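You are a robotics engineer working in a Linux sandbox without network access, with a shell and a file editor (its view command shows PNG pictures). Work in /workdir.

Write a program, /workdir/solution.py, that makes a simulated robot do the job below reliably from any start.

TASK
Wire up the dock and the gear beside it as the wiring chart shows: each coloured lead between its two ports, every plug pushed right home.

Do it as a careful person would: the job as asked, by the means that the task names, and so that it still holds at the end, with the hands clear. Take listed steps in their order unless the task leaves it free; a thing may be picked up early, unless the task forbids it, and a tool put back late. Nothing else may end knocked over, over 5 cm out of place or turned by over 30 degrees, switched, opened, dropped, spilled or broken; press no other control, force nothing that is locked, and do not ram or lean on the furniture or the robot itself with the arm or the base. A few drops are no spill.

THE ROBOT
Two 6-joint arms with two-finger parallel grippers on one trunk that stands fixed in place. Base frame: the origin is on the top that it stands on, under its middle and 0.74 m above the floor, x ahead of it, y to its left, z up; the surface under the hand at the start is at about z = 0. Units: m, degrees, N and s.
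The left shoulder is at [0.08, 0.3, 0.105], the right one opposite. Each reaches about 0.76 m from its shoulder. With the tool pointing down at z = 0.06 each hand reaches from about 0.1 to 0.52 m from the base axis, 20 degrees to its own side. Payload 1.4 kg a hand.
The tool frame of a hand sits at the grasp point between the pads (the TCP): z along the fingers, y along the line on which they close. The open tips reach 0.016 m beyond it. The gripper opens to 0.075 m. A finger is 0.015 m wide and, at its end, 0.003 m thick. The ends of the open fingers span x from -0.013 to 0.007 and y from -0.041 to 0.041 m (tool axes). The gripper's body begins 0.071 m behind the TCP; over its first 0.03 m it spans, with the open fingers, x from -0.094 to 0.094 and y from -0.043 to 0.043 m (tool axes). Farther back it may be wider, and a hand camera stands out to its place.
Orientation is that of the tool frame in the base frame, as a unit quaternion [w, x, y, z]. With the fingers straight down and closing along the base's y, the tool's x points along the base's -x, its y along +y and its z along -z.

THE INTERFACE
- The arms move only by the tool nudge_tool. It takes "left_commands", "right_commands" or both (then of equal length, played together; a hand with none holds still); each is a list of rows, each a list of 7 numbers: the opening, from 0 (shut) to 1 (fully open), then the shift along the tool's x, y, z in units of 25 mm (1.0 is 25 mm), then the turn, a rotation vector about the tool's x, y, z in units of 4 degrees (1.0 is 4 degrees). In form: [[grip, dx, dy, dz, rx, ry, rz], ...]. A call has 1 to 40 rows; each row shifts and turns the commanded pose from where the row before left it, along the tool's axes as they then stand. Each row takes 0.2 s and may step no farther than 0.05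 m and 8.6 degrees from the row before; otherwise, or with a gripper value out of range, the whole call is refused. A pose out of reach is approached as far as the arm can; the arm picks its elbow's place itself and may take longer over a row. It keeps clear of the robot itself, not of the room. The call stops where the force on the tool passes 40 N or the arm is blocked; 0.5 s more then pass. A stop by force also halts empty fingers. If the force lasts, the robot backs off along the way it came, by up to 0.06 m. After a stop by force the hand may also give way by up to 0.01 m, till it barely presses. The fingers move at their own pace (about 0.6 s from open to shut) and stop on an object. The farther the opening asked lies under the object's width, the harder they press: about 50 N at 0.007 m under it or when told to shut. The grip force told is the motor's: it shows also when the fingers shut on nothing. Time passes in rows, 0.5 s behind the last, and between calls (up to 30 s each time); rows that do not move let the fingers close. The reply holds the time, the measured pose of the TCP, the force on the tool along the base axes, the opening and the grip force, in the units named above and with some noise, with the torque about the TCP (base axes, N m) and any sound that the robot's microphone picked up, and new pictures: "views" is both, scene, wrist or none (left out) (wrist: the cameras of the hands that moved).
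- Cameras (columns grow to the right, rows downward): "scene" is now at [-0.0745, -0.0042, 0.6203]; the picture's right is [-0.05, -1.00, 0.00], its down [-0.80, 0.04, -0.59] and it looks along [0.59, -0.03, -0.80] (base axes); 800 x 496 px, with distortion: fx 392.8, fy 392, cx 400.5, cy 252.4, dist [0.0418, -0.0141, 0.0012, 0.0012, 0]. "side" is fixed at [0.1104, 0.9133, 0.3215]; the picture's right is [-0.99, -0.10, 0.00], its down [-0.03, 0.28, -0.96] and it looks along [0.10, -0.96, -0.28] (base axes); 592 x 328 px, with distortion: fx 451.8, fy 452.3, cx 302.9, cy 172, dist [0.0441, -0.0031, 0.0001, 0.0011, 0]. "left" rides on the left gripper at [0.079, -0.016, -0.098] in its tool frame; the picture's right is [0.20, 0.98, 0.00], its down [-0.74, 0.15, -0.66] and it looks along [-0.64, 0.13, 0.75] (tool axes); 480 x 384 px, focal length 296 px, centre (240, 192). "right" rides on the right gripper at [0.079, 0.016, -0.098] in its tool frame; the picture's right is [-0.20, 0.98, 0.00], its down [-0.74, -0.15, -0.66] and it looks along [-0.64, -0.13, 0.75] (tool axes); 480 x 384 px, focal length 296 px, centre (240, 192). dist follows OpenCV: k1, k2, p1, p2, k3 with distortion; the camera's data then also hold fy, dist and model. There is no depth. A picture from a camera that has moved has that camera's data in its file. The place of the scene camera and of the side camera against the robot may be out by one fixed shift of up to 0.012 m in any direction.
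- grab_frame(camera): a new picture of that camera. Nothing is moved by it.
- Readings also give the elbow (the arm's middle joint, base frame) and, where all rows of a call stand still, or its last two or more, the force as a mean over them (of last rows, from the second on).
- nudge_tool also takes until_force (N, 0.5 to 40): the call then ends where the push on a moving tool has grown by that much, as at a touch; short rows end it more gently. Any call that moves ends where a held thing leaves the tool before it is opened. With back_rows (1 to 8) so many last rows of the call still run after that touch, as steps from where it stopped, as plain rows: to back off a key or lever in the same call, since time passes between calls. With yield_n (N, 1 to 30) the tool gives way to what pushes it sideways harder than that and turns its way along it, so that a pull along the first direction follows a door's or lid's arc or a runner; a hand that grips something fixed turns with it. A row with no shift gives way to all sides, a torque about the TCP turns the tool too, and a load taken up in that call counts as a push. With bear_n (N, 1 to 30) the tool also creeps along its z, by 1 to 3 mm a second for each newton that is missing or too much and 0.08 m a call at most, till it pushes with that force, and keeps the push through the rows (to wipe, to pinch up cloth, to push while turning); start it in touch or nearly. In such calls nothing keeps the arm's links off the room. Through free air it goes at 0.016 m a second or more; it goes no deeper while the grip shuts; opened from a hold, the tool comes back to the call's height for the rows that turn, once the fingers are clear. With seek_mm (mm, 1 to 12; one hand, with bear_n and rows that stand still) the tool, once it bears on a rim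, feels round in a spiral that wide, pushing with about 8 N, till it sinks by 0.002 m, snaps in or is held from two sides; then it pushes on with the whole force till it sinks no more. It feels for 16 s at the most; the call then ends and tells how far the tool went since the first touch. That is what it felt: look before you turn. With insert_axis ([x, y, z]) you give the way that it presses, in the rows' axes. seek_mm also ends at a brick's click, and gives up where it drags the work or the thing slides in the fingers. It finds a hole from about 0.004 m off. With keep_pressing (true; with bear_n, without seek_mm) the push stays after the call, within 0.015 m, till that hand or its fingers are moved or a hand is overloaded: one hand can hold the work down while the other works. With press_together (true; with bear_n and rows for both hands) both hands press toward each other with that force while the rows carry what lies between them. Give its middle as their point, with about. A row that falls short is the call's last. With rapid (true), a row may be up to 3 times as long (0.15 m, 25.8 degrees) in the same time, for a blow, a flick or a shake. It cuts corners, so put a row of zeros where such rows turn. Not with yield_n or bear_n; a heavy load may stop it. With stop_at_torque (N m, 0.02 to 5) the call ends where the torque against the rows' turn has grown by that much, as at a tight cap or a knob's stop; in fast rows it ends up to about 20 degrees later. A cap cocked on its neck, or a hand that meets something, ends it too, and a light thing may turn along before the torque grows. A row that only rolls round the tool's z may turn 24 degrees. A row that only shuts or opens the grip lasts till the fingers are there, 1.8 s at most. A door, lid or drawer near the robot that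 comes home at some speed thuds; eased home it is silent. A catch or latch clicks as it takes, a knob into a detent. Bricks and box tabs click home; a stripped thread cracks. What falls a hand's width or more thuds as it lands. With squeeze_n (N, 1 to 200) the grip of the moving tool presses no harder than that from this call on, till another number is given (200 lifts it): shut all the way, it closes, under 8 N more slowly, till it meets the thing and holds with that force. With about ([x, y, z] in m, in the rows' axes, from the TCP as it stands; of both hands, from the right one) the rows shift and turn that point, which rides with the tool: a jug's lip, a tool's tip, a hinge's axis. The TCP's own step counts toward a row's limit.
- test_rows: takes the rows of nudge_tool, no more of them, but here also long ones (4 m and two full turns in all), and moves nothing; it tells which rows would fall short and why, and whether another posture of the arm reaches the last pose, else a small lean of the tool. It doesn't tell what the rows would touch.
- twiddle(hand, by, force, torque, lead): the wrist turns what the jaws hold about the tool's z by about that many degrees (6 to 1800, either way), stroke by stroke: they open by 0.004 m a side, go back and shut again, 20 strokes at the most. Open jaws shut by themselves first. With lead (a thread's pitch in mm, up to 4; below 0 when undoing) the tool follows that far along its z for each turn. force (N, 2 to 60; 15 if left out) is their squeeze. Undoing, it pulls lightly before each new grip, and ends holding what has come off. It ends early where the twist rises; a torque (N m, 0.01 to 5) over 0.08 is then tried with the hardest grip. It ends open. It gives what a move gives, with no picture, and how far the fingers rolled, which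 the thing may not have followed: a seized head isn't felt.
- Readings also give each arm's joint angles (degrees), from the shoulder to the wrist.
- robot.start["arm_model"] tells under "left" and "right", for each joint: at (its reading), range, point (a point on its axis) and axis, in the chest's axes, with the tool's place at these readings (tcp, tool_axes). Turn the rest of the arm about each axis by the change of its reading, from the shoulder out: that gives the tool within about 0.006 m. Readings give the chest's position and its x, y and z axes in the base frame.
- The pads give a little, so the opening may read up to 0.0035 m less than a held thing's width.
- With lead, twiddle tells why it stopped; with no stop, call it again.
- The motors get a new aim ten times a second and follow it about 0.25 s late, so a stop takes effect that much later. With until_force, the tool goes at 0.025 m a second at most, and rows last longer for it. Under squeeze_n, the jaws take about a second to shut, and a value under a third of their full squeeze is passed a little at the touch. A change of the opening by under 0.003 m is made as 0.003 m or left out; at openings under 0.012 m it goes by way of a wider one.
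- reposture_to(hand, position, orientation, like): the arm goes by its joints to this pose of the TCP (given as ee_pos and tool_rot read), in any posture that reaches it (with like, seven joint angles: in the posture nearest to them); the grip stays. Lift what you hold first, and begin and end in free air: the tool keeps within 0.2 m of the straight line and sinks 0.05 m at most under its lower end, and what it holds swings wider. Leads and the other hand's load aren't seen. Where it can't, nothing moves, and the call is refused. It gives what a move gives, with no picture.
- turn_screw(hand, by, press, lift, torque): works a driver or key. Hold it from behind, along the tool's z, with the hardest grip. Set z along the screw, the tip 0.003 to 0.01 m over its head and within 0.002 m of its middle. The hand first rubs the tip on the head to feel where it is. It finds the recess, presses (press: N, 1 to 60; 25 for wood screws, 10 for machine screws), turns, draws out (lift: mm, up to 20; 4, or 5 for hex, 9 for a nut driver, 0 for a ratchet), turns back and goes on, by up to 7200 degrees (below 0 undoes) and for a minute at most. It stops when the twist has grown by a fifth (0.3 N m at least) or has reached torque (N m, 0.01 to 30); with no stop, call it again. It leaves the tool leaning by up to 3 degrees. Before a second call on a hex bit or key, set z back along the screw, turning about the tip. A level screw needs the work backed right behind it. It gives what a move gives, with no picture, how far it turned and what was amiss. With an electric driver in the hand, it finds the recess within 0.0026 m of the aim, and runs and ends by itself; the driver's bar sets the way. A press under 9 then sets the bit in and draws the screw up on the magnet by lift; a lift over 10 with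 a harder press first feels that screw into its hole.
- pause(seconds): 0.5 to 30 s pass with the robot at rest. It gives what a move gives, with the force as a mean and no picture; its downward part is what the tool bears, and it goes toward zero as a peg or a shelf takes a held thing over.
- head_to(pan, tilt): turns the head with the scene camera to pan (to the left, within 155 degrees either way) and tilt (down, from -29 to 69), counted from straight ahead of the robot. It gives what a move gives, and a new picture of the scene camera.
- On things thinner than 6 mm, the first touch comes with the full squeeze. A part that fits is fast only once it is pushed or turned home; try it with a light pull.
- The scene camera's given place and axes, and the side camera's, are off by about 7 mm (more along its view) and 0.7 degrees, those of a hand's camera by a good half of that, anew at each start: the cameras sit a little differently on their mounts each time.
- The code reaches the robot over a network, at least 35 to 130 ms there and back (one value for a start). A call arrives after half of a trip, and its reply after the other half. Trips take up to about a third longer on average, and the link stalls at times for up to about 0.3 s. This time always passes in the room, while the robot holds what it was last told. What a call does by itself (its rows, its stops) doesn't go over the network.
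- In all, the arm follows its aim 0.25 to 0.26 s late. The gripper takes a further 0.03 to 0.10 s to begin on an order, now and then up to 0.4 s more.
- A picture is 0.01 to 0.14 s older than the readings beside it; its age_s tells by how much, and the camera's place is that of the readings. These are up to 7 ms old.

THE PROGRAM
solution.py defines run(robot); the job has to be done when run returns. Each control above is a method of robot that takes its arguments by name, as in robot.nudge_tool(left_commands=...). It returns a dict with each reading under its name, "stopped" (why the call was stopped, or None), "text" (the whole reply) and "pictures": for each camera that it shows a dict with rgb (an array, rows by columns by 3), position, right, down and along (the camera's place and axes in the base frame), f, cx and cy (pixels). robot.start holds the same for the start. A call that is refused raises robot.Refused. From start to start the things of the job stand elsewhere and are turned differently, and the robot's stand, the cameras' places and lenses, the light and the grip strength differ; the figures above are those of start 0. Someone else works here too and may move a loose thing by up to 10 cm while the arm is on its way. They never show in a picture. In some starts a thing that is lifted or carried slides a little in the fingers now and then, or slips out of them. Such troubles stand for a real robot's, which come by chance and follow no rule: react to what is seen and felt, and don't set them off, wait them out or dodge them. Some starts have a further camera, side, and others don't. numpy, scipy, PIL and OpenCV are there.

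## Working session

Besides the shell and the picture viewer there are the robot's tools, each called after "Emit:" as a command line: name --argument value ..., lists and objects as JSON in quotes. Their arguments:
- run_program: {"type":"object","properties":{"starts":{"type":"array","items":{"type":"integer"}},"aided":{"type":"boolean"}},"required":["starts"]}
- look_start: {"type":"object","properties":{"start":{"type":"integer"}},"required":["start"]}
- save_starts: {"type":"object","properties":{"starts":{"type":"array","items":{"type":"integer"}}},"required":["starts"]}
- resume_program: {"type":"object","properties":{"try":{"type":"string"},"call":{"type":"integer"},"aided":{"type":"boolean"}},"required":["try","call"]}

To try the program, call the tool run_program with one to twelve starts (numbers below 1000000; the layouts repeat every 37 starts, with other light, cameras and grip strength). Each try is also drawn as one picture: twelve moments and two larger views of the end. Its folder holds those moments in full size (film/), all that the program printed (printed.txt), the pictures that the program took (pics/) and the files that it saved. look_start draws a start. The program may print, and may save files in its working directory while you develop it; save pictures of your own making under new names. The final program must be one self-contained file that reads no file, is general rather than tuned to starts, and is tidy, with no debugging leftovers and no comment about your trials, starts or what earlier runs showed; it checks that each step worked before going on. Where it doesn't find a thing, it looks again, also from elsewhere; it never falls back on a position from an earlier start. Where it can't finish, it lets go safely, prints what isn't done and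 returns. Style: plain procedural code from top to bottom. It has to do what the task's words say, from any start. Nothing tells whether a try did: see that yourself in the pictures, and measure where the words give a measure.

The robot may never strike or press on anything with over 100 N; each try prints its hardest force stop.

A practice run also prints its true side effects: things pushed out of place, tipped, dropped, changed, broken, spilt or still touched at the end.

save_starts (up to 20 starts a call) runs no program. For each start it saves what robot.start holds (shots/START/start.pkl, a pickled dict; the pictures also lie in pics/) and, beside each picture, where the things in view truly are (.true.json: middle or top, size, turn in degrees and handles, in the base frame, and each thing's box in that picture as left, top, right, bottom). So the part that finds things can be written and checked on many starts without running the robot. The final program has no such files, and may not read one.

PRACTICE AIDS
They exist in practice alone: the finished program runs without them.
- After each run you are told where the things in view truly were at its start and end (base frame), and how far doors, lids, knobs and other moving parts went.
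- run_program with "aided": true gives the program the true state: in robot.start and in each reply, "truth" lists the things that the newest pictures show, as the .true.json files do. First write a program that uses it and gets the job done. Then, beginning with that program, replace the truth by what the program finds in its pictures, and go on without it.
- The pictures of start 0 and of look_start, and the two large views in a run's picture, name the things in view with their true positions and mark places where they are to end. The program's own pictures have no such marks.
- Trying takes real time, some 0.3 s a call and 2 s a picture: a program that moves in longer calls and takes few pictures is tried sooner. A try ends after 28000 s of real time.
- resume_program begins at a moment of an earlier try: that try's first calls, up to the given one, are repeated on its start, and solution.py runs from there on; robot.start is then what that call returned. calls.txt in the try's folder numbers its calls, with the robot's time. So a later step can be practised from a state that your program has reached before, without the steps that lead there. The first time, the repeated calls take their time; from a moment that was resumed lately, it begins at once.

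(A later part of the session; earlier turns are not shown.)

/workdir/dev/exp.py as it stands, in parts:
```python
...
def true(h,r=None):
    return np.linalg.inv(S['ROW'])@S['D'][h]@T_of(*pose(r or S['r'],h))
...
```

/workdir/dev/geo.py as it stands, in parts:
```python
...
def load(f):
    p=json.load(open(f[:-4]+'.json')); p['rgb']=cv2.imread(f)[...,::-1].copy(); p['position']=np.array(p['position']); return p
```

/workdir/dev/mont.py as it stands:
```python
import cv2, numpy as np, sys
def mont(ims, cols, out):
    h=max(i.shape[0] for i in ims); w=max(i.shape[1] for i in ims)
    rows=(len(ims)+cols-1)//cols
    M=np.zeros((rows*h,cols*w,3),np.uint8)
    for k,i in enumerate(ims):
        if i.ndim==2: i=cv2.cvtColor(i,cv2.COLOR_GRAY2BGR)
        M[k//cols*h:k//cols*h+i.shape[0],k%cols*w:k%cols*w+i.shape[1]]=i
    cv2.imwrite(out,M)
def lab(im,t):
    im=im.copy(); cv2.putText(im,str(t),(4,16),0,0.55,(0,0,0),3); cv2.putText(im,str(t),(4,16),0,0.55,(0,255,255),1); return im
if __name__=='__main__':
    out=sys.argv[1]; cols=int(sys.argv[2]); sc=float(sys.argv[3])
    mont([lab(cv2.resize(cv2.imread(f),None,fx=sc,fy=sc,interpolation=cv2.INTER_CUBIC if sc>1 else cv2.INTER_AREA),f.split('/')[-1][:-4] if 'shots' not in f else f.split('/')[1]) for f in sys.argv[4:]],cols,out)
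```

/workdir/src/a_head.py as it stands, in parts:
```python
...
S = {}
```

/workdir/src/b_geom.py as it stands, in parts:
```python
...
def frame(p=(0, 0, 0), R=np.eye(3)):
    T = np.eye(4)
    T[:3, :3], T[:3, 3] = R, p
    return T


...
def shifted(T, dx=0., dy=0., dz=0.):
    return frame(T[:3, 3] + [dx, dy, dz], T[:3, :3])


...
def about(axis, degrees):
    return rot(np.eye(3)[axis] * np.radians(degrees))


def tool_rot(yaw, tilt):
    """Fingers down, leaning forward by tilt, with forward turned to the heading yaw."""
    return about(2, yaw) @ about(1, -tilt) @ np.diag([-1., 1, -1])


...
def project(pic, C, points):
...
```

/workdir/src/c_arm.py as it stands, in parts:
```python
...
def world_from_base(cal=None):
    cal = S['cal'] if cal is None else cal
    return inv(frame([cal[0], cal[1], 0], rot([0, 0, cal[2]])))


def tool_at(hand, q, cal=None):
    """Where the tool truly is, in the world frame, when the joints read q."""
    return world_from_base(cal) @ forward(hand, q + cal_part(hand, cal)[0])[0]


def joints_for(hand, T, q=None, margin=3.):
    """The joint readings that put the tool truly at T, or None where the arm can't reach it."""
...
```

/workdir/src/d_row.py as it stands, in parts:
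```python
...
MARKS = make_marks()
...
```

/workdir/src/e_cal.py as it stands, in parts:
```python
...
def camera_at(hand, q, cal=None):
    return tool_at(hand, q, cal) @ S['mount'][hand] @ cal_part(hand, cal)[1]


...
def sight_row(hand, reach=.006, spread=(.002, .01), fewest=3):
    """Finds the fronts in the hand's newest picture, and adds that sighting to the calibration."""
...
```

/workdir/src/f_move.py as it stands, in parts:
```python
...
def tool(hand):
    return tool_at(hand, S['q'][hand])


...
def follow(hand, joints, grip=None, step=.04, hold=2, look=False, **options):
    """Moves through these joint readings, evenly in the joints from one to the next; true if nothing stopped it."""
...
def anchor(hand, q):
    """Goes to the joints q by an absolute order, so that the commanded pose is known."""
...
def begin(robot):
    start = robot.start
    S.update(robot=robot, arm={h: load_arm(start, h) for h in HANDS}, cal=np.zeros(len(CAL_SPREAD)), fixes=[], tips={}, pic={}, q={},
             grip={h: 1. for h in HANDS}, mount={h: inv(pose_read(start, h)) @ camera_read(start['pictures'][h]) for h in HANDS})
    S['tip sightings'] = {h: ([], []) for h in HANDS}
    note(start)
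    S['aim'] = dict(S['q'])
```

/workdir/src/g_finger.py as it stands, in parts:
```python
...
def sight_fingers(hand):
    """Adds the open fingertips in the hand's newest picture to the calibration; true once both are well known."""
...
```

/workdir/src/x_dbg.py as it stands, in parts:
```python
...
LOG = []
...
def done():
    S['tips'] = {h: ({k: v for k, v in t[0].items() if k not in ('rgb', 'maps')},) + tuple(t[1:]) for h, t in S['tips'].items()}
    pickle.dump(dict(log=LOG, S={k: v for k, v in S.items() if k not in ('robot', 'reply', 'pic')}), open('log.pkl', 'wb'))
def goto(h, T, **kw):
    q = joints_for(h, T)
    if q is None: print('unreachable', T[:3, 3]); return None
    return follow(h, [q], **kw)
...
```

```bash
cd /workdir; cat src/d_row.py src/d_scene.py src/e_cal.py src/f_move.py
```

```text
# ---------------------------------------------------------------- the device fronts: lettering and sockets

FONT = {  # advance and pen strokes of each letter, for a cap height of 10
    'I': (4.0, [[2, 0, 2, 10]]),
    'N': (10.5, [[1.9, 0, 1.9, 10, 2.2, 10, 8.2, 0, 8.6, 0, 8.6, 10]]),
    'U': (10.5, [[1.9, 10, 1.9, 3.6, 2.8, 1.4, 5.2, .7, 7.6, 1.4, 8.5, 3.6, 8.5, 10]]),
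    'S': (9.7, [[7.8, 7.8, 6.9, 9, 4.8, 9.3, 2.6, 8.8, 1.9, 7.3, 2.9, 5.8, 6.9, 4.5, 8.1, 2.9, 7.3, 1.2, 4.8, .7, 2.4, 1.2, 1.5, 2.4]]),
    'B': (10.5, [[2, 5.2, 6.5, 5.2, 8.3, 4.4, 8.8, 2.9, 8.2, 1.4, 6.3, .8, 2, .8, 2, 9.2, 6, 9.2, 7.6, 8.7, 8.1, 7.4, 7.6, 6, 6, 5.2]]),
    'A': (10.5, [[1.4, 0, 5.2, 10, 9.1, 0], [2.7, 3.3, 7.8, 3.3]]),
    'D': (10.5, [[2, .8, 2, 9.2, 5, 9.2, 7.5, 8.3, 8.8, 6, 8.8, 4, 7.5, 1.7, 5, .8, 2, .8]]),
    'O': (11.3, [[5.6, .7, 3.1, 1.5, 1.7, 3.8, 1.7, 6.2, 3.1, 8.5, 5.6, 9.3, 8.2, 8.5, 9.6, 6.2, 9.6, 3.8, 8.2, 1.5, 5.6, .7]]),
    'L': (8.9, [[2, 10, 2, .8, 7.6, .8]]),
    'C': (10.5, [[8.8, 7.5, 7.7, 8.8, 5.6, 9.3, 3.2, 8.6, 1.7, 6.2, 1.7, 3.8, 3.2, 1.4, 5.6, .7, 7.8, 1.3, 9, 2.8]]),
    'V': (9.7, [[1.2, 10, 4.8, 0, 8.5, 10]]),
    '1': (8.1, [[1.7, 7.8, 4.4, 9.5, 4.4, .7], [1.7, .7, 7, .7]]),
    '2': (8.1, [[1.6, 7.6, 2.4, 9, 4.1, 9.3, 5.8, 8.8, 6.4, 7.2, 5.5, 5.4, 2.6, 3, 1.4, .8, 6.8, .8]]),
    '9': (8.1, [[6.4, 6, 5.4, 4.5, 3.8, 4.1, 2.1, 4.8, 1.5, 6.7, 2.2, 8.7, 3.9, 9.3, 5.8, 8.5, 6.6, 5.2, 5.8, 1.6, 3.9, .7, 1.9, 1.7]]),
    ' ': (4.0, [])}
DEVICES = {  # left edge, right edge, height, depth, shade
    'speaker': (.3675, .2925, .13, .08, 50), 'label maker': (.2625, .1575, .095, .1, 190), 'dock': (.1275, -.1275, .061, .08, 90),
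    'drive': (-.159, -.205, .1, .09, 50), 'router': (-.235, -.355, .061, .08, 190), 'power unit': (-.385, -.49, .065, .08, 50)}
PORTS = [  # device, label, kind, place along the row, cap height of the label
    ('speaker', 'IN', 'audio', .330, .0099), ('label maker', 'USB', 'usb', .210, .0094), ('dock', 'AUDIO', 'audio', .100, .00836),
    ('dock', 'USB 1', 'usb', .050, .0091), ('dock', 'USB 2', 'usb', 0., .0091), ('dock', 'LAN', 'lan', -.050, .0097),
    ('dock', 'DC', 'dc', -.100, .0094), ('drive', 'USB', 'usb', -.1822, .0094), ('router', 'LAN', 'lan', -.2673, .0097),
    ('router', 'DC', 'dc', -.3233, .0094), ('power unit', '19 V', 'dc', -.4115, .0095), ('power unit', '12 V', 'dc', -.4635, .0095)]
PORT_Z, LABEL_Z, FACE_X = .030, .05115, .0007
HOLE = {'audio': (.0044, .0044), 'usb': (.0128, .0054), 'lan': (.0126, .009), 'dc': (.0064, .0064)}
RES = .0004


def make_marks():
    """A place and a picture for each letter and each socket of the fronts."""
    marks, k = [], 8 / RES
    for n, (device, text, kind, y, cap) in enumerate(PORTS):
        shade, s = DEVICES[device][4], cap / 10
        edges = np.cumsum([0] + [FONT[c][0] for c in text])
        left = y + .0002 + s * edges[-1] / 2
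        sheet = np.zeros((int(.02 * k), int(.06 * k)), np.uint8)
        for c, e in zip(text, edges):
            for line in FONT[c][1]:
                points = np.reshape(line, (-1, 2)) + [e, -5]
                cv2.polylines(sheet, [np.int32(points * [s * k, -s * k] + [.006 * k, .01 * k])], False, 255, int(1.85 * s * k))
        sheet[:int((.01 - 5.1 * s) * k)] = sheet[int((.01 + 5.1 * s) * k):] = 0
        sheet = cv2.resize(sheet, None, fx=1 / 8, fy=1 / 8, interpolation=cv2.INTER_AREA).astype(np.float32)
        sheet = cv2.GaussianBlur(sheet, (0, 0), .9) * (1 if shade < 128 else -1)
        for c, e in zip(text, edges):
            if c != ' ':
                a = round((.006 + (e - .6) * s) / RES) - 3 * (c == 'I')
                b = round((.006 + (e + FONT[c][0] + .6) * s) / RES) + 3 * (c == 'I')
                marks.append((np.array([FACE_X, left + .006 - (a + b) / 2 * RES, LABEL_Z]), sheet[7:43, a:b], n))
        w, h = HOLE[kind]
        W, H = 2 * int((w / 2 + .003) / RES), 2 * int((h / 2 + .003) / RES)
        gy, gx = (np.mgrid[:H * 8, :W * 8] + .5 - np.array([H * 4, W * 4])[:, None, None]) / k
        out = np.hypot(gx, gy) - w / 2 if w == h else np.maximum(abs(gx) - w / 2, abs(gy) - h / 2)
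        patch = np.where(out < 0, 42, np.where(out < .0006, 150, shade)).astype(np.float32)
        patch = cv2.GaussianBlur(cv2.resize(patch, (W, H), interpolation=cv2.INTER_AREA), (0, 0), .9)
        marks.append((np.array([0, y, PORT_Z]), patch, n))
    return marks


MARKS = make_marks()


def front_view(pic, image, C, at, w, h):
    """The plane of the fronts around the point at, as seen square on."""
    K = np.array([[pic['f'], 0, pic['cx'] - .5], [0, pic['f'], pic['cy'] - .5], [0, 0, 1]])
    H = K @ C[:3, :3].T @ np.c_[[0, -RES, 0], [0, 0, -RES], at + [0, RES * (w - 1) / 2, RES * (h - 1) / 2] - C[:3, 3]]
    return cv2.warpPerspective(image, H, (w, h), flags=cv2.INTER_CUBIC | cv2.WARP_INVERSE_MAP, borderMode=cv2.BORDER_REPLICATE)


def peak_offset(three):
    return (three[0] - three[2]) / (2 * (three[0] - 2 * three[1] + three[2]) - 1e-9)


def match_marks(pic, gray, C, reach, peaks, least):
    """Rows of: number of the mark, its place, the place where it seems to be, and the score of the match."""
    found, m, edge = [], int(reach / RES), 6 - reach * 1000
    for i, (at, patch, _) in enumerate(MARKS):
        u, v = project(pic, C, at)[0]
        if not (edge < u < gray.shape[1] - edge and edge < v < gray.shape[0] - edge) or np.linalg.norm(at - C[:3, 3]) > .33:
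            continue
        score = cv2.matchTemplate(front_view(pic, gray, C, at, patch.shape[1] + 2 * m, patch.shape[0] + 2 * m), patch, cv2.TM_CCOEFF_NORMED)
        top = (score == cv2.dilate(score, np.ones((7, 7)))) & (score > least)
        top[[0, -1]] = top[:, [0, -1]] = False
        for r, c in sorted(zip(*np.nonzero(top)), key=lambda rc: -score[rc])[:peaks]:
            dy, dz = c + peak_offset(score[r, c - 1:c + 2]) - m, r + peak_offset(score[r - 1:r + 2, c]) - m
            found.append((i, *at, *(at - [0, dy * RES, dz * RES]), score[r, c]))
    return np.reshape(found, (-1, 8))


def agreeing(found):
    """The matches that one shift, turn and small change of scale explains best."""
    a, b = found[:, 2] + 1j * found[:, 3], found[:, 5] + 1j * found[:, 6]
    i, j = np.nonzero(np.triu(abs(a[:, None] - a) > .008))
    scale = (b[i] - b[j]) / (a[i] - a[j])
    i, scale = i[abs(scale - 1) < .16], scale[abs(scale - 1) < .16]
    if not len(i):
        return found[:0]
    near = abs(b[i, None] + scale[:, None] * (a - a[i, None]) - b) < .001 + .03 * abs(a - a[i, None])
    return found[near[np.argmax((near * (found[:, 7] - .45)).sum(1))]]


def locate_camera(pic, C0, reach, spread, fewest):
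    """The camera's pose from the marks in its picture, with its information matrix; None if too few are seen."""
    gray = cv2.cvtColor(pic['rgb'], cv2.COLOR_RGB2GRAY).astype(np.float32)
    found = agreeing(match_marks(pic, gray, C0, reach, 4, .55))
    C, x = C0, np.zeros(6)
    for noise, next_reach in ((1., .004), (.25, .002), (.25, .0016), (.25, 0)):
        if len(found) < fewest:
            return None
        points, seen = found[:, 1:4], project(pic, C, found[:, 4:7])
        weight = (found[:, 7:] - .5) / .4 / noise

        def misses(x):
            e = (project(pic, moved(C0, x), points) - seen) * weight
            n = np.linalg.norm(e, axis=1, keepdims=True) + 1e-9
            return np.r_[(e * np.sqrt(4 * np.log1p(n ** 2 / 4)) / n).ravel(), x / np.repeat(spread, 3)]
        fit = least_squares(misses, x, x_scale=[.001] * 3 + [.01] * 3)
        x = fit.x
        C = moved(C0, x)
        if next_reach:
            found = match_marks(pic, gray, C, next_reach, 1, .72)
    good = np.linalg.norm(project(pic, C, points) - seen, axis=1) < 1
    if good.sum() < fewest:
        return None
    return dict(C=C, info=fit.jac[:-6].T @ fit.jac[:-6], marks=found[good, 0].astype(int))


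def sample(image, pixels):
    u, v = np.int32(np.clip(pixels + .5, 0, [image.shape[1] - 1, image.shape[0] - 1])).T
    return image[v, u]


def find_row(pic):
    """Where the row of devices stands in the base frame (x, y, heading), and how well the scene picture agrees."""
    points, expected = [], []
    for left, right, height, depth, shade in DEVICES.values():
        for y in np.linspace(right + .007, left - .007, int((left - right) / .014) + 1):
            points += [(0, y, .01), (0, y, height - .01), (.012, y, height), (depth - .02, y, height), (-.01, y, 0), (-.025, y, 0)]
            expected += [(0, shade)] * 4 + [(100, 90)] * 2
        for y in (left + .014, right - .014):
            points += [(0, y, 0), (.012, y, 0)]
            expected += [(70, 70)] * 2
    points, expected, C = np.array(points), np.array(expected) - np.mean(expected, 0), camera_read(pic)
    rgb = pic['rgb'].astype(np.float32)
    best, sharp = np.array([.5, .08, 0]), np.dstack([np.clip(300 * (1 - rgb[..., 2] / (rgb[..., 0] + 15)) - 50, 0, 100), rgb[..., 2]])
    for blur, steps, counts in ((3, (.012, .014, .04), (13, 32, 8)), (1.5, (.004, .004, .012), (5, 5, 5)), (1, (.0015, .0015, .004), (4, 4, 4))):
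        features = cv2.GaussianBlur(sharp, (0, 0), blur)
        xs, ys, turns = (b + s * np.arange(-n, n + 1) for b, s, n in zip(best, steps, counts))
        places, top = np.array([(x, y, 0) for x in xs for y in ys]), -1
        for turn in turns:
            seen = sample(features, project(pic, C, places[:, None] + points @ rot([0, 0, turn]).T)).reshape(len(places), -1, 2)
            seen = seen - seen.mean(1, keepdims=True)
            score = ((seen * expected).sum(1) / (np.linalg.norm(seen, axis=1) + 1) / np.linalg.norm(expected, axis=0)).mean(1)
            if score.max() > top:
                top, best = score.max(), np.r_[places[score.argmax(), :2], turn]
    return best, top


# ---------------------------------------------------------------- calibration of the hands

def camera_at(hand, q, cal=None):
    return tool_at(hand, q, cal) @ S['mount'][hand] @ cal_part(hand, cal)[1]


def calibrate():
    """Fits the row's place, the joints' errors and the cameras' mounts to all sightings of marks and fingertips."""
    cal = S['cal']
    for _ in range(3):
        H = np.diag(CAL_SPREAD ** -2.)
        g = H @ (S['cal0'] - cal)
        W = world_from_base(cal)
        for hand, q, seen, info in S['fixes']:
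            k = 3 + 12 * HANDS.index(hand)
            errors, mount = cal_part(hand, cal)
            T, axes, points = forward(hand, q + errors)
            C, axes, points = W @ T @ S['mount'][hand] @ mount, axes @ W[:3, :3].T, apply(W, points)
            J = np.zeros((6, len(cal)))
            J[:3, :2], J[:, 2] = -W[:3, :2], [C[1, 3], -C[0, 3], 0, 0, 0, -1]
            J[:, k:k + 6] = np.c_[np.cross(axes, C[:3, 3] - points), axes].T
            J[:3, k + 6:k + 9] = J[3:, k + 9:k + 12] = C[:3, :3]
            miss = gap(C, seen)
            weight = info / max(1, miss @ info @ miss / 20)
            H, g = H + J.T @ weight @ J, g + J.T @ weight @ miss
        for hand, (pic, tips, seen) in S['tips'].items():
            k = 9 + 12 * HANDS.index(hand)

            def shown(x):
                return project(pic, S['mount'][hand] @ moved(np.eye(4), x), tips).ravel() / .5
            at = shown(cal[k:k + 6])
            J = np.array([(shown(cal[k:k + 6] + d) - at) / 1e-5 for d in np.eye(6) * 1e-5]).T
            H[k:k + 6, k:k + 6] += J.T @ J
            g[k:k + 6] += J.T @ (seen.ravel() / .5 - at)
        cal = cal + np.linalg.solve(H, g)
    S['cal'] = cal


def sight_row(hand, reach=.006, spread=(.002, .01), fewest=3):
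    """Finds the fronts in the hand's newest picture, and adds that sighting to the calibration."""
    q = S['q'][hand]
    fix = locate_camera(S['pic'][hand], camera_at(hand, q), reach, spread, fewest)
    if fix:
        slack = np.diag(np.repeat([.0007, .005], 3) ** 2)
        S['fixes'].append((hand, q, fix['C'], np.linalg.inv(np.linalg.inv(fix['info'] + 1e-3 * np.eye(6)) + slack)))
        calibrate()
    return fix


# ---------------------------------------------------------------- moving
# S['q'] holds the joints as they read, S['aim'] the joints as they were last commanded.

STIFFNESS = np.array([250., 400., 300., 13., 9., 9.])  # N m per radian


def note(reply):
    S['reply'] = reply
    S['pic'].update(reply['pictures'])
    for hand in HANDS:
        S['q'][hand] = exact_joints(reply, hand)
    return reply


def tool(hand):
    return tool_at(hand, S['q'][hand])


def row_between(A, B, grip):
    d = inv(A) @ B
    return [float(v) for v in (grip, *d[:3, 3] / .025, *np.degrees(turn_of(d[:3, :3])) / 4)]


def follow(hand, joints, grip=None, step=.04, hold=2, look=False, **options):
    """Moves through these joint readings, evenly in the joints from one to the next; true if nothing stopped it."""
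    grip = S['grip'][hand] = S['grip'][hand] if grip is None else grip
    q, rows = S['aim'][hand], []
    for goal in joints:
        count, excess = 0, 2
        while excess > 1:
            count = int(count * excess) + 1
            poses = [forward(hand, q + (goal - q) * s)[0] for s in np.linspace(0, 1, count + 1)]
            part = [row_between(A, B, grip) for A, B in zip(poses, poses[1:])]
            excess = max(max(np.linalg.norm(r[1:4]) * .025 / step, np.linalg.norm(r[4:]) * 4 / 8) for r in part)
        rows, q = rows + part, goal
    rows += [[float(grip), 0, 0, 0, 0, 0, 0]] * hold
    S['aim'][hand] = q
    while rows:
        part, rows = rows[:40], rows[40:]
        reply = note(S['robot'].nudge_tool(**{hand + '_commands': part}, views='wrist' if look and not rows else 'none', **options))
        if reply['stopped'] or 'out of reach' in reply['text']:
            S['aim'][hand] = S['q'][hand]
            return False
    return True


def set_grip(hand, grip, hold=4, **options):
    return follow(hand, [], grip, hold=hold, **options)


def line_joints(hand, A, B, q):
    """Joint readings along the straight way from A to B, or None if a part of it is out of reach."""
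    d, joints = gap(A, B), []
    count = int(max(np.linalg.norm(d[:3]) / .035, np.linalg.norm(d[3:]) / .13)) + 1
    for s in np.linspace(0, 1, count + 1)[1:]:
        q = joints_for(hand, moved(A, d * s), q, 0)
        if q is None:
            return None
        joints.append(q)
    return joints


def slide(hand, T, **options):
    joints = line_joints(hand, tool_at(hand, S['aim'][hand]), T, S['aim'][hand])
    return joints is not None and follow(hand, joints, **options)


def anchor(hand, q):
    """Goes to the joints q by an absolute order, so that the commanded pose is known."""
    T = forward(hand, q)[0]
    v = turn_of(T[:3, :3])
    angle = np.linalg.norm(v)
    note(S['robot'].reposture_to(hand=hand, position=T[:3, 3].tolist(), orientation=[float(np.cos(angle / 2))] + (v / angle * np.sin(angle / 2)).tolist()))
    S['aim'][hand] = q


def begin(robot):
    start = robot.start
    S.update(robot=robot, arm={h: load_arm(start, h) for h in HANDS}, cal=np.zeros(len(CAL_SPREAD)), fixes=[], tips={}, pic={}, q={},
             grip={h: 1. for h in HANDS}, mount={h: inv(pose_read(start, h)) @ camera_read(start['pictures'][h]) for h in HANDS})
    S['tip sightings'] = {h: ([], []) for h in HANDS}
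    note(start)
    S['aim'] = dict(S['q'])
```

```bash
cd /workdir; cat src/g_finger.py src/h_plug.py src/x_dbg.py src/t2.py; cat dev/rl.py
```

```text
# ---------------------------------------------------------------- the fingers in the hand's pictures

FINGER = np.array([  # three cross-sections of a finger from its tip up, in tool axes, y from its pad outward
    [[6.7, 0, 16], [6.7, 2.9, 16], [-5.5, 0, 16], [-5.5, 2.5, 16]],
    [[6.7, .9, -11], [6.7, 7.8, -11], [-28.6, .9, -10], [-28.6, 4, -10]],
    [[6.7, 3.3, -51], [6.7, 24.3, -51], [-82, 3.3, -41.5], [-82, 15, -41.5]]]) / 1000


def finger_pieces(width):
    return [(FINGER[i:i + 2].reshape(-1, 3) + [0, width / 2, 0]) * [1, side, 1] for side in (1, -1) for i in (0, 1)]


def outline_mask(shape, outlines, corner=(0, 0)):
    """The share of each pixel that the convex hulls of these sets of picture points cover."""
    mask = np.zeros((shape[0] * 4, shape[1] * 4), np.uint8)
    for points in outlines:
        cv2.fillConvexPoly(mask, cv2.convexHull(np.int32(np.clip(points - corner + .5, -2000, 2000) * 64 - 8)), 255, cv2.LINE_8, 4)
    return cv2.resize(mask, shape[1::-1], interpolation=cv2.INTER_AREA).astype(np.float32) / 255


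def find_fingertips(pic, C, width, reach=24):
    """For each finger: the place of its tip in tool axes, where the picture shows it, and the score of the match."""
    red, found = pic['rgb'][..., 0].astype(np.float32), []
    outlines = [project(pic, C, piece) for piece in finger_pieces(width)]
    for side in (1, -1):
        tip = (FINGER[0, :2].mean(0) + [0, width / 2, 0]) * [1, side, 1]
        at = project(pic, C, tip)[0]
        u, v = np.int32(at) - [12, 6]
        patch = cv2.GaussianBlur(-outline_mask((26, 25), outlines, (u, v)), (0, 0), .7)
        score = cv2.matchTemplate(red[v - reach:v + 26 + reach, u - reach:u + 25 + reach], patch, cv2.TM_CCOEFF_NORMED)
        r, c = np.add(np.unravel_index(np.argmax(score[1:-1, 1:-1]), (2 * reach - 1,) * 2), 1)
        found.append((tip, at + [c + peak_offset(score[r, c - 1:c + 2]) - reach, r + peak_offset(score[r - 1:r + 2, c]) - reach], score[r, c]))
    return found


def sight_fingers(hand):
    """Adds the open fingertips in the hand's newest picture to the calibration; true once both are well known."""
    pic, sightings = S['pic'][hand], S['tip sightings'][hand]
    found = find_fingertips(pic, S['mount'][hand], S['reply'][hand + '_width'])
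    for earlier, (_, at, score) in zip(sightings, found):
        if score > .9:
            earlier.append((score, *at))
    if not all(sightings):
        return False
    best = [np.array(sorted(s)[-3:]) for s in sightings]
    S['tips'][hand] = pic, [f[0] for f in found], np.array([np.median(b[b[:, 0] > b[-1, 0] - .03, 1:], 0) for b in best])
    return all(b[-1, 0] > .96 or len(b) == 3 and np.ptp(b[:, 1:], axis=0).max() < 1 for b in best)


# ---------------------------------------------------------------- plugs in pictures
# A plug's frame lies in the middle of its body's front: x toward the tip, y across its width.

PLUGS = {  # the body's length, width and height, and the length of the tip
    'audio': (.028, .012, .012, .014), 'usb': (.028, .018, .012, .009), 'lan': (.028, .016, .014, .013), 'dc': (.028, .013, .013, .010)}
LEADS = {  # the wiring chart: each lead's kind and the numbers of its two ports
    'green': ('audio', 0, 2), 'blue': ('usb', 1, 3), 'red': ('usb', 4, 7), 'yellow': ('lan', 5, 8), 'black': ('dc', 6, 10), 'purple': ('dc', 9, 11)}
ROUNDING, RELIEF, CORD = .002, (.010, .0048, .003), .002
RING = np.array([[0, np.cos(a), np.sin(a)] for a in np.arange(10) * np.pi / 5])


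def colour_maps(pic):
    """For each lead's colour, how surely each pixel shows it, from 0 to 1."""
    if 'maps' in pic:
        return pic['maps']
    rgb = pic['rgb'].astype(np.float32)
    r, g, b = rgb[::4, ::4].reshape(-1, 3).T
    wood = (r > g) & (g > b) & (r - b > .3 * r) & (r - b < .68 * r) & (g > .6 * r) & (r > 70) & (r < 250)
    desk = np.median(np.c_[r, g, b][wood], 0) if wood.sum() > 200 else np.array([171., 135, 82])
    r, g, b = np.moveaxis(rgb * np.float32(np.clip([171, 135, 82] / desk * desk[1] / 135, .85, 1.2)), 2, 0)
    top = np.maximum(np.maximum(r, g), b) + 12
    tints = {'green': ((g - np.maximum(r, b)) / top, .14, .3), 'blue': ((b - r - np.maximum(r - g, g - b)) / top, .14, .36),
             'red': ((r - g - abs(g - b)) / top, .27, .45), 'purple': ((np.minimum(r, b) - g) / top, .1, .26),
             'yellow': ((np.minimum(r, g) - b) / top, .45, .24)}
    tints['blue'] = (np.minimum(b - r, 3 * (g - r) + 10) / top * (b > g) - (b <= g), .16, .36)
    maps = {c: np.clip((t - middle) / span + .5, 0, 1) for c, (t, middle, span) in tints.items()}
    dark = np.maximum((top - 12) / desk[1] - .16, (r - b) / desk[1] * 1.25)
    maps['black'] = np.clip((.42 - dark) / .3 + .5, 0, 1) * (1 - np.max([maps[c] for c in ('green', 'blue', 'purple', 'red')], 0))
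    pic['maps'] = maps
    return maps


def hull_distance(points, pixels):
    """Distance of each pixel from the convex hull of the points, below zero inside."""
    P = points[cv2.convexHull(np.float32(points), returnPoints=False).ravel()]
    edge = np.roll(P, -1, 0) - P
    length = np.hypot(*edge.T) + 1e-9
    ex, ey = edge.T / length
    dx, dy = pixels[:, :1] - P[:, 0], pixels[:, 1:] - P[:, 1]
    out, along = (dx * ey - dy * ex).max(1), dx * ex + dy * ey
    return np.where(out > 0, np.sqrt(((dx * ey - dy * ex) ** 2 + (along - np.clip(along, 0, length)) ** 2).min(1)), out)


def plug_distances(pic, C, P, size, pixels):
    """Distance of each pixel from the plug's body and from its strain relief, and the pixels to a metre there."""
    length, width, height = size[:3]
    scale = pic['f'] / max((apply(P, [-length / 2, 0, 0]) - C[:3, 3]) @ C[:3, 2], .03)
    core = CORNERS * (np.array([length, width, height]) / 2 - ROUNDING) - [length / 2, 0, 0]
    cone = np.r_[RING * RELIEF[1] - [length, 0, 0], RING * RELIEF[2] - [length + RELIEF[0], 0, 0]]
    seen = project(pic, C, apply(P, np.r_[core, cone]))
    return hull_distance(seen[:8], pixels) - ROUNDING * scale, hull_distance(seen[8:], pixels), scale


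def fit_plug(pic, C, colour, P0, spread, hidden=None, size=None, bands=(.005, .002), first=None):
    """Fits the plug's outline to the picture, from P0 and with the given spread of its six freedoms along its own axes."""
    size = size or PLUGS[LEADS[colour][0]]
    shown, free = colour_maps(pic)[colour], np.flatnonzero(spread)
    x = np.zeros(len(free)) if first is None else np.array(first)[free]

    def pose(x):
        return P0 @ moved(np.eye(4), np.eye(6)[:, free] @ x)
    for band in bands:
        P = pose(x)
        box = project(pic, C, apply(P, CORNERS * [.028, .016, .014] - [.018, 0, 0]))
        (u0, v0), (u1, v1) = np.int32(np.clip([box.min(0), box.max(0)], 0, np.array(shown.shape[::-1]) - 1))
        stride = 2 if (u1 - u0) * (v1 - v0) * band > 15 else 1
        pixels = np.mgrid[u0:u1 + 1:stride, v0:v1 + 1:stride].reshape(2, -1).T
        body, relief, scale = plug_distances(pic, C, P, size, pixels)
        cord = project(pic, C, apply(P, np.r_[RING * .004 - [size[0] + RELIEF[0], 0, 0], RING * .008 - [size[0] + .026, 0, 0]]))
        near = abs(np.minimum(body, relief)) < band * scale + 1
        use = near & (hull_distance(cord, pixels) > 0)
        if hidden is not None:
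            use &= ~hidden[pixels[:, 1], pixels[:, 0]]
        if use.sum() < 20:
            return None
        pixels, seen, soft = pixels[use], shown[pixels[use, 1], pixels[use, 0]], max(.6, band * scale / 8)

        def misses(x):
            body, relief, _ = plug_distances(pic, C, pose(x), size, pixels)
            return np.r_[(.5 - .5 * np.tanh((np.minimum(body, relief) + .4) / soft / 2) - seen) * stride, x / np.array(spread)[free]]
        fit = least_squares(misses, x, x_scale=np.array([.001] * 3 + [.03] * 3)[free], xtol=1e-3, ftol=1e-3, max_nfev=12)
        x = fit.x
    return dict(P=pose(x), x=np.eye(6)[:, free] @ x, miss=np.abs(fit.fun[:len(seen)]).mean() / stride, share=use.sum() / near.sum(), cost=fit.cost)


def finger_mask(hand, near_only=False):
    """The pixels of the hand's newest picture that its fingers cover."""
    pic, C = S['pic'][hand], S['mount'][hand] @ cal_part(hand)[1]
    pieces = [p for p in finger_pieces(S['reply'][hand + '_width']) if not near_only or p[:, 1].sum() * C[1, 3] > 0]
    mask = outline_mask(pic['rgb'].shape, [project(pic, C, p) for p in pieces]) > .2
    mask[255:] = True
    return cv2.dilate(np.uint8(mask), np.ones((3, 3))) > 0


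import pickle
np.set_printoptions(precision=4, suppress=True, linewidth=170)
LOG = []
_note = note
def note(reply):
    r = dict(reply); r['pictures'] = {k: {a: b for a, b in p.items() if a != 'rgb'} for k, p in reply['pictures'].items()}
    r['cal'] = S['cal'].copy(); r['aim'] = dict(S.get('aim', {})); r['grip'] = dict(S['grip']); LOG.append(r)
    for l in reply['text'].split('\n'):
        k = l.split(':')[0]
        if not (k.startswith(('left_', 'right_', 'chest', 'head', 'time', 'picture')) or 'joints allow' in k or 'so far' in k) and S.get('verbose', 1): print('   >>', l[:500])
    return _note(reply)
def show(h, tag=''):
    T = tool(h); r = S['reply']; R = T[:3, :3]
    print(len(LOG) - 1, tag, 't', r['time'], 'p', (T[:3, 3] * 1000).round(1), 'tilt %.1f roll %.1f yaw %.1f' % tuple(np.degrees([np.arcsin(-R[2, 0]), np.arcsin(R[2, 1]), np.arctan2(-R[0, 1], R[1, 1])])), 'F', r[h + '_contact_force'], 'w', r[h + '_width'], r[h + '_gripper_force'])
def done():
    S['tips'] = {h: ({k: v for k, v in t[0].items() if k not in ('rgb', 'maps')},) + tuple(t[1:]) for h, t in S['tips'].items()}
    pickle.dump(dict(log=LOG, S={k: v for k, v in S.items() if k not in ('robot', 'reply', 'pic')}), open('log.pkl', 'wb'))
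def goto(h, T, **kw):
    q = joints_for(h, T)
    if q is None: print('unreachable', T[:3, 3]); return None
    return follow(h, [q], **kw)
def restore(robot, run, i=None):
    import glob
    D = pickle.load(open(glob.glob(f'/workdir/runs/{run:03d}_*')[0] + '/log.pkl', 'rb'))
    S.update(D['S']); S.update(robot=robot, pic={}, tips=S.get('tips', {}))
    r = min(D['log'], key=lambda r: abs(r['time'] - robot.start['time'])); S['aim'] = dict(r['aim']); S['grip'] = dict(r['grip'])
    note(robot.start)
def desc(P):
    R = P[:3, :3]; return '%s yaw %.1f pitch %.1f roll %.1f' % ((P[:3, 3] * 1000).round(1), heading(R[:, 0]), np.degrees(np.arcsin(R[2, 0])), np.degrees(np.arcsin(R[2, 1])))
def tr(name='plug'):
    return [(t['name'], t['centre'], t.get('yaw'), t.get('tilt')) for t in S['reply'].get('truth', []) if name in t['name']]
def settle(h,T,H=np.eye(4),n=6,tol=.0005,**kw):
    slide(h,T@inv(H),**kw); goal=joints_for(h,T@inv(H),S['q'][h],0)
    for i in range(n):
        d=gap(tool(h)@H,T); print('  settle',d[:3]*1000,np.degrees(d[3:]))
        if np.linalg.norm(d[1:3])<tol and np.linalg.norm(d[3:])<.03: break
        fix=moved(tool(h)@H,d*[1,1,1,.5,.5,.5])@inv(H)
        follow(h,[S['aim'][h]+joints_for(h,fix,S['q'][h],0)-S['q'][h]],hold=1,**kw)
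def run(robot):
    begin(robot)
    S['cal'][:3]=[.467,.119,0]; S['cal0']=S['cal'].copy(); h='left'; col='blue'
    follow(h,[joints_for(h,world_from_base()@frame([.25,.3,.14],tool_rot(0,10)))])
    anchor(h,joints_for(h,world_from_base()@frame([.2,.3,.12],tool_rot(0,10)))); follow(h,[],look=True); sight_fingers(h)
    for y,yaw,tilt,x,z in zip((.27,.15,.05,-.05,.1,.1),(0,30,-25,0,55,0),(25,30,25,38,25,20),(-.11,-.10,-.11,-.06,-.1,-.19),(.07,.06,.07,.05,.07,.08)):
        goto(h,frame([x,y,z],tool_rot(yaw,tilt)),look=True); sight_fingers(h); f=sight_row(h,.025,(.012,.06),5)
    print(S['cal'])
    P=frame([-.2075,.273,.006],about(2,99))
    goto(h,frame([-.204,.25,.05],tool_rot(99,15)),look=True,grip=.5)
    f=fit_plug(S['pic'][h],camera_at(h,S['q'][h]),col,P,(.01,.01,0,0,0,.2),finger_mask(h),bands=(.01,.005,.002)); P=f['P']; print(desc(P),f['miss'],desc(inv(world_from_base())@P@frame([-.0145,0,0])))
    G=lambda z: frame(apply(P,[-.025,0,0])*[1,1,0]+[0,0,z],tool_rot(heading(P[:3,0]),40))
    slide(h,G(.035),look=True,grip=.45); show(h)
    f=fit_plug(S['pic'][h],camera_at(h,S['q'][h]),col,P,(.003,.003,0,0,0,.05),finger_mask(h)); print(desc(f['P']),f['miss'])
    settle(h,G(.018),n=2); show(h)
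    set_grip(h,0,look=True); show(h,'shut'); print(tr('blue plug')[-1])
    H=inv(tool(h))@P; H[1,3]=0; yz=H[:3,0]*[1,0,1]/np.linalg.norm(H[:3,0]*[1,0,1]); H[:3,:3]=np.c_[yz,[0,1,0],np.cross(yz,[0,1,0])]
    print(desc(frame(R=tool_rot(0,40))@H))
    slide(h,shifted(tool(h),dz=.05),look=True); show(h,'lift'); print(tr('blue plug')[-1])
    goto(h,frame([-.08,.05,.06])@inv(H)); goto(h,frame([-.025,.05,.03])@inv(H),look=True); fix=sight_row(h); D=gap(camera_at(h,S['q'][h]),fix['C']); print(D*1000)
    D=fix['C']@inv(camera_at(h,S['q'][h])); S['H']=H; S['D']=D
    print(desc(D@tool(h)@H),desc(inv(world_from_base())@D@tool(h)@H@frame([-.0145,0,0])),tr('blue plug')[-1])
    settle(h,inv(D)@frame([-.012,.05,.03]),H); follow(h,[],look=True); print(desc(D@tool(h)@H),tr('blue plug')[-1])
    done()
import glob,pickle,cv2,numpy as np,sys,os
sys.path.insert(0,'/workdir/dev')
from mont import *
def rundir(n): return sorted(glob.glob(f'/workdir/runs/{int(n):03d}_*'))[0]
def loadrun(n):
    d=rundir(n); D=pickle.load(open(d+'/log.pkl','rb')); log=D['log']
    for cam in ('left','right','scene','side'):
        fs=sorted(glob.glob(f'{d}/pics/*_{cam}.png'),key=lambda f:int(os.path.basename(f).split('_')[0])); rs=[r for r in log if cam in r['pictures']]
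        for r,f in zip(rs[::-1],fs[::-1]): r['pictures'][cam]['file']=f
    return log,D['S']
def pic(r,cam=None):
    cam=cam or [c for c in r['pictures']][0]
    p=dict(r['pictures'][cam]); p['rgb']=cv2.imread(p['file'])[...,::-1].copy(); return p
def up(p): return np.ascontiguousarray(p['rgb'][...,::-1] if 'dist' in p else p['rgb'][::-1,::-1,::-1])
def lib():
    return ''.join(open(f).read() for f in sorted(glob.glob('/workdir/src/[a-w]_*.py')))
if __name__=='__main__':
    # run cols scale [crop=x0,y0,x1,y1] idx...
    log,_=loadrun(sys.argv[1]); cols=int(sys.argv[2]); sc=float(sys.argv[3]); a=sys.argv[4:]; crop=None
    if a[0].startswith('crop='): crop=list(map(int,a[0][5:].split(','))); a=a[1:]
    idx=[]
    for t in a: idx+=list(range(int(t.split('-')[0]),int(t.split('-')[-1])+1))
    ims=[]
    for i in idx:
        if i>=len(log): continue
        for c in log[i]['pictures']:
            im=up(pic(log[i],c))
            if crop and c in('left','right'): im=im[crop[1]:crop[3],crop[0]:crop[2]]
            ims.append(lab(cv2.resize(im,None,fx=sc,fy=sc,interpolation=cv2.INTER_CUBIC if sc>1 else cv2.INTER_AREA),f'{i} {c[0]}'))
    mont(ims,cols,'/workdir/v/a.png'); print(len(ims))
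```

View /workdir/start0/pics/000_scene.png

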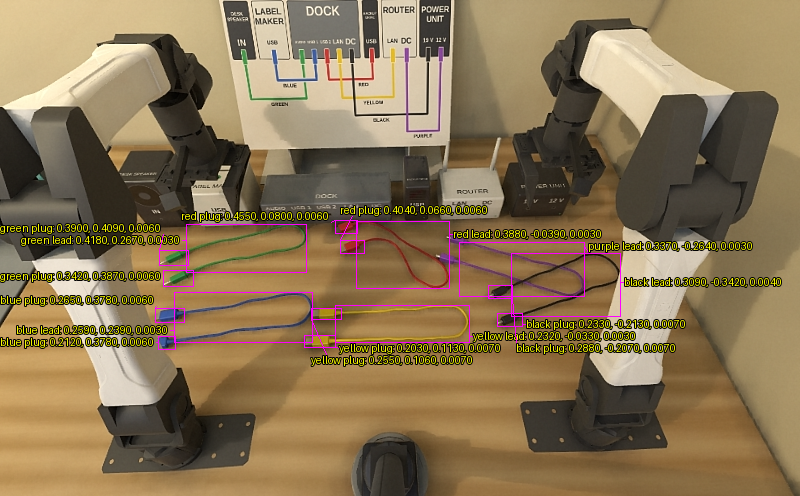

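```bash
cd /workdir; cat runs/014_start0/printed.txt | cut -c1-220; tail -3 runs/014_start0/calls.txt; ls runs/014_start0; cat src/t3.py; cat dev/mont.py; ls shots/0 shots/0/pics; python3 -c "
import json;d=json.load(open('shots/0/pics/000_scene.true.json'));print(d if not isinstance(d,list) else d[:3])" | cut -c1-1500
```

```text
[ 0.4603  0.1178  0.0043 -0.0011 -0.0034 -0.0028  0.0487 -0.0029 -0.0641  0.0033 -0.0008 -0.002  -0.0019 -0.0013 -0.0005  0.      0.      0.      0.      0.      0.
  0.      0.      0.      0.      0.      0.    ]
[-208.6  280.4    6. ] yaw 99.8 pitch 0.0 roll 0.0 0.09000966512497822 [253. 383.   6.] yaw 100.1 pitch 0.0 roll 0.0
11  t 23.1 p [-204.4  252.9   33.7] tilt 39.3 roll 0.0 yaw 99.3 F [-3.7, 2.4, -1.1] w 0.0338 0.1
[-210.6  283.9    6. ] yaw 101.7 pitch 0.0 roll 0.0 0.14069586232806866
  settle [ 6.299   1.3369 -1.2934] [-0.0687 -1.3624  0.463 ]
  settle [ 5.7853  0.8694 -1.2586] [-0.0263 -2.1338  0.449 ]
14  t 26.4 p [-209.4  254.9   19.9] tilt 40.0 roll 2.8 yaw 99.5 F [-5.3, -10.8, 18.8] w 0.0335 0.1
15 shut t 28.0 p [-202.8  255.9   19.2] tilt 40.1 roll 1.0 yaw 99.6 F [-2.2, -4.2, 15.6] w 0.0169 50.1
('blue plug', [0.265, 0.379, 0.006], 9.0, 90)
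[ 25.1   0.  -13.3] yaw 0.0 pitch -0.2 roll 0.0
16 lift t 29.4 p [-202.   255.4   68.5] tilt 40.2 roll 0.6 yaw 99.4 F [0.3, 0.0, -2.5] w 0.0169 49.9
('blue plug', [0.267, 0.379, 0.053], 9.0, 90)
[-0.9773 -0.3176 -0.1123  2.831  -1.2439 -0.8052]
[-29.1  54.2  30.6] yaw 0.6 pitch -0.3 roll 0.3 [416.7 171.7  30.7] yaw 0.9 pitch -0.3 roll 0.3 ('blue plug', [0.425, 0.169, 0.032], -89.0, 91)
  settle [ 2.4568 -3.6981  0.9641] [-0.2888 -0.3804 -0.5016]
  settle [-1.7746  0.4381 -1.0518] [-0.1669 -0.0064 -0.2144]
  settle [-1.1889  1.3459 -0.8586] [-0.2109 -0.0029 -0.1059]
  settle [ 1.65   -1.0671  2.9078] [-0.1645 -0.1554 -0.2105]
  settle [-0.4055  0.8074 -1.2291] [ 0.0361  0.3636 -0.1434]
  settle [-0.4044  0.5153 -1.1269] [ 0.0379  0.3626 -0.1435]
[-11.2  48.7  31. ] yaw -0.2 pitch 0.1 roll -0.7 ('blue plug', [0.443, 0.164, 0.032], -90.0, 91)
24 41.1 s nudge_tool
25 42.1 s nudge_tool
26 43.1 s nudge_tool
calls.txt
film
film.png
log.pkl
pics
printed.txt
solution.py
def run(robot):
    begin(robot); S['cal'][:3]=[.47,.119,0]; S['cal0']=S['cal'].copy(); h='left'; D=[]
    def absolute(q):
        T=forward(h,q)[0]; v=turn_of(T[:3,:3]); a=np.linalg.norm(v)
        note(robot.reposture_to(hand=h,position=[float(x) for x in T[:3,3]],orientation=[float(np.cos(a/2))]+[float(x) for x in v/a*np.sin(a/2)])); S['aim']=q
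    def step(q,tag,n=1,hold=2,g=0.):
        ps=[forward(h,S['aim']+(q-S['aim'])*s)[0] for s in np.linspace(0,1,n+1)]
        r=send(h,[row_between(a,b,g) for a,b in zip(ps,ps[1:])]+still(h,hold,g)); S['aim']=q
        D.append((tag,q,S['q'][h],r)); return r
    send(h,[[1,0,0,-1,0,0,0],[1,1.5,0,0,0,0,0],[1,1.5,0,0,0,0,0]])
    q0=joints_for(h,frame([-.06,.02,.06],tool_rot(0,40))); absolute(q0); step(q0,'start')
    for j in range(6):
        for d in (1,2,3,4,3.5,3,2.5,2,1.5,1,.5,0,-.5,-1,-2,-1.5,-1,-.5,0,.5,1,0):
            step(q0+np.eye(6)[j]*np.radians(d),f'j{j}',hold=1)
    for x in (-.04,-.03,-.02,-.01,0,.01,.0,-.02,-.05):
        r=step(joints_for(h,frame([x,.02,.04],tool_rot(0,40))),'push',n=3); show(h)
        if r['stopped']: break
    pickle.dump((D,S['arm']),open('d.pkl','wb'))
import cv2, numpy as np, sys
def mont(ims, cols, out):
    h=max(i.shape[0] for i in ims); w=max(i.shape[1] for i in ims)
    rows=(len(ims)+cols-1)//cols
    M=np.zeros((rows*h,cols*w,3),np.uint8)
    for k,i in enumerate(ims):
        if i.ndim==2: i=cv2.cvtColor(i,cv2.COLOR_GRAY2BGR)
        M[k//cols*h:k//cols*h+i.shape[0],k%cols*w:k%cols*w+i.shape[1]]=i
    cv2.imwrite(out,M)
def lab(im,t):
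    im=im.copy(); cv2.putText(im,str(t),(4,16),0,0.55,(0,0,0),3); cv2.putText(im,str(t),(4,16),0,0.55,(0,255,255),1); return im
if __name__=='__main__':
    out=sys.argv[1]; cols=int(sys.argv[2]); sc=float(sys.argv[3])
    mont([lab(cv2.resize(cv2.imread(f),None,fx=sc,fy=sc,interpolation=cv2.INTER_CUBIC if sc>1 else cv2.INTER_AREA),f.split('/')[-1][:-4] if 'shots' not in f else f.split('/')[1]) for f in sys.argv[4:]],cols,out)
shots/0:
pics
start.pkl

shots/0/pics:
000_left.json
000_left.png
000_left.true.json
000_right.json
000_right.png
000_right.true.json
000_scene.json
000_scene.png
000_scene.true.json
000_side.json
000_side.png
000_side.true.json
{'time_s': 0.0, 'things': [{'name': 'green lead', 'centre': [0.418, 0.267, 0.003], 'corners': [[0.355, 0.367, 0.006], [0.418, 0.166, 0.002], [0.464, 0.185, 0.002], [0.403, 0.389, 0.006]], 'top_z': 0.006, 'box': [186, 224, 306, 272]}, {'name': 'green plug', 'centre': [0.342, 0.387, 0.006], 'size': [0.012, 0.012, 0.052], 'yaw': 33.0, 'tilt': 90, 'foot_top_z': [0.0, 0.012], 'box': [163, 270, 193, 286]}, {'name': 'green plug', 'centre': [0.39, 0.409, 0.006], 'size': [0.012, 0.012, 0.052], 'yaw': 33.0, 'tilt': 90, 'foot_top_z': [0.0, 0.012], 'box': [159, 250, 188, 265]}, {'name': 'blue lead', 'centre': [0.259, 0.239, 0.003], 'corners': [[0.216, 0.357, 0.006], [0.248, 0.144, 0.002], [0.294, 0.147, 0.002], [0.268, 0.357, 0.006]], 'top_z': 0.006, 'box': [174, 292, 312, 342]}, {'name': 'blue plug', 'centre': [0.212, 0.378, 0.006], 'size': [0.018, 0.012, 0.047], 'yaw': 9.0, 'tilt': 90, 'foot_top_z': [0.0, 0.012], 'box': [158, 336, 175, 349]}, {'name': 'blue plug', 'centre': [0.265, 0.378, 0.006], 'size': [0.018, 0.012, 0.047], 'yaw': 9.0, 'tilt': 90, 'foot_top_z': [0.0, 0.012], 'box': [155, 308, 184, 322]}, {'name': 'red lead', 'centre':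 [0.388, -0.039, 0.003], 'corners': [[0.305, -0.094, 0.002], [0.329, -0.117, 0.002], [0.468, 0.047, 0.006], [0.464, 0.06, 0.006]], 'top_z': 0.006, 'box': [356, 221, 449, 288]}, {'name': 'red plug', 'centre': [0.404, 0.066, 0.006], 'size': [0.018, 0.012, 0.047], 'yaw': 24.0, 'tilt': 90, 'foot_top_z': [0.0, 0.012], 'box': [340, 240, 364, 253]}, {'name': '
```

```bash
cd /workdir; cat > src/t4.py <<'E'
def run(robot):
    begin(robot)
    S['cal'][:3]=[.467,.119,0]; S['cal0']=S['cal'].copy(); h='left'; S['verbose']=0
    follow(h,[joints_for(h,world_from_base()@frame([.25,.3,.14],tool_rot(0,10)))])
    anchor(h,joints_for(h,world_from_base()@frame([.2,.3,.12],tool_rot(0,10)))); follow(h,[],look=True); sight_fingers(h)
    for y,yaw,tilt,x,z in zip((.27,.15,.05,-.05,.1,.1),(0,30,-25,0,55,0),(25,30,25,38,25,20),(-.11,-.10,-.11,-.06,-.1,-.19),(.07,.06,.07,.05,.07,.08)):
        goto(h,frame([x,y,z],tool_rot(yaw,tilt)),look=True); sight_fingers(h); f=sight_row(h,.025,(.012,.06),5)
    goto(h,frame([-.15,.1,.1],tool_rot(0,20)))
    rng=np.random.default_rng(1); n=0; S['views']=[]
    while n<70:
        x,y,z,yaw,tilt,roll=rng.uniform([-.2,-.16,.045,-55,0,-25],[-.075,.3,.13,65,46,25])
        T=frame([x,y,z],about(2,yaw)@about(0,roll)@tool_rot(0,tilt)); q=joints_for(h,T)
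        if q is None: continue
        C=camera_at(h,q); uv=project(S['pic'][h],C,np.array([m[0] for m in MARKS])); dist=np.linalg.norm(np.array([m[0] for m in MARKS])-C[:3,3],axis=1)
        if ((uv[:,0]>10)&(uv[:,0]<470)&(uv[:,1]>200)&(uv[:,1]<375)&(dist<.31)).sum()<12: continue
        path=[tool_at(h,S['aim'][h]+(q-S['aim'][h])*s)[:3,3] for s in np.linspace(0,1,9)]
        if max(p[0] for p in path)>-.07 or min(p[2] for p in path)<.04: continue
        if not follow(h,[q],look=True): print('stop',S['reply']['stopped']); anchor(h,S['q'][h])
        n+=1; S['views'].append((len(LOG)-1,S['q'][h]))
    goto(h,frame([-.15,.2,.1],tool_rot(30,20)))
    for (x,y,yaw) in ((-.204,.25,99),(-.257,.25,99),(-.215,-.02,95),(-.266,-.01,95),(-.12,.25,100)):
        for z,tilt,dy in ((.08,0,0),(.05,15,0),(.04,40,0),(.06,25,-40),(.06,25,-90)):
            q=joints_for(h,frame([x,y,z],tool_rot(yaw+dy,tilt)))
            if q is not None: follow(h,[q],look=True); S['views'].append((len(LOG)-1,S['q'][h]))
        goto(h,shifted(tool(h),dz=.05))
    done()
E
./mk t4.py
```

```text
(no output)
```

Emit:
run_program --starts '[0]' --aided true

```text
start 0: the program ran to its end; ended at 223 s after 104 calls; force stops 0; side effects: none; picture: runs/015_start0/film.png
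truly, at the start (base frame, m): green lead middle [0.418, 0.267, 0.003]; green plug middle [0.342, 0.387, 0.006], turned 33.0 degrees; green plug middle [0.39, 0.409, 0.006], turned 33.0 degrees; blue lead middle [0.259, 0.239, 0.003]; blue plug middle [0.212, 0.378, 0.006], turned 9.0 degrees; blue plug middle [0.265, 0.378, 0.006], turned 9.0 degrees; red lead middle [0.388, -0.039, 0.003]; red plug middle [0.404, 0.066, 0.006], turned 24.0 degrees; red plug middle [0.455, 0.08, 0.006], turned 24.0 degrees; yellow lead middle [0.232, -0.033, 0.003]; yellow plug middle [0.203, 0.113, 0.007], turned 1.0 degrees; yellow plug middle [0.255, 0.106, 0.007], turned 1.0 degrees; black lead middle [0.309, -0.342, 0.004]; black plug middle [0.233, -0.213, 0.007], turned 18.0 degrees; black plug middle [0.288, -0.207, 0.007], turned 24.0 degrees; purple lead middle [0.337, -0.264, 0.003]
truly, at the end (base frame, m): green lead middle [0.418, 0.267, 0.003]; green plug middle [0.342, 0.387, 0.006], turned 33.0 degrees; green plug middle [0.39, 0.409, 0.006], turned 33.0 degrees; blue lead middle [0.259, 0.239, 0.003]; blue plug middle [0.212, 0.378, 0.006], turned 9.0 degrees; blue plug middle [0.265, 0.378, 0.006], turned 9.0 degrees; red lead middle [0.388, -0.039, 0.003]; red plug middle [0.404, 0.066, 0.006], turned 24.0 degrees; red plug middle [0.455, 0.08, 0.006], turned 24.0 degrees; yellow lead middle [0.232, -0.033, 0.003]; yellow plug middle [0.203, 0.113, 0.007], turned 1.0 degrees; yellow plug middle [0.255, 0.106, 0.007], turned 1.0 degrees; black lead middle [0.309, -0.342, 0.004]; black plug middle [0.233, -0.213, 0.007], turned 18.0 degrees; black plug middle [0.288, -0.207, 0.007], turned 24.0 degrees; purple lead middle [0.337, -0.264, 0.003]
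```

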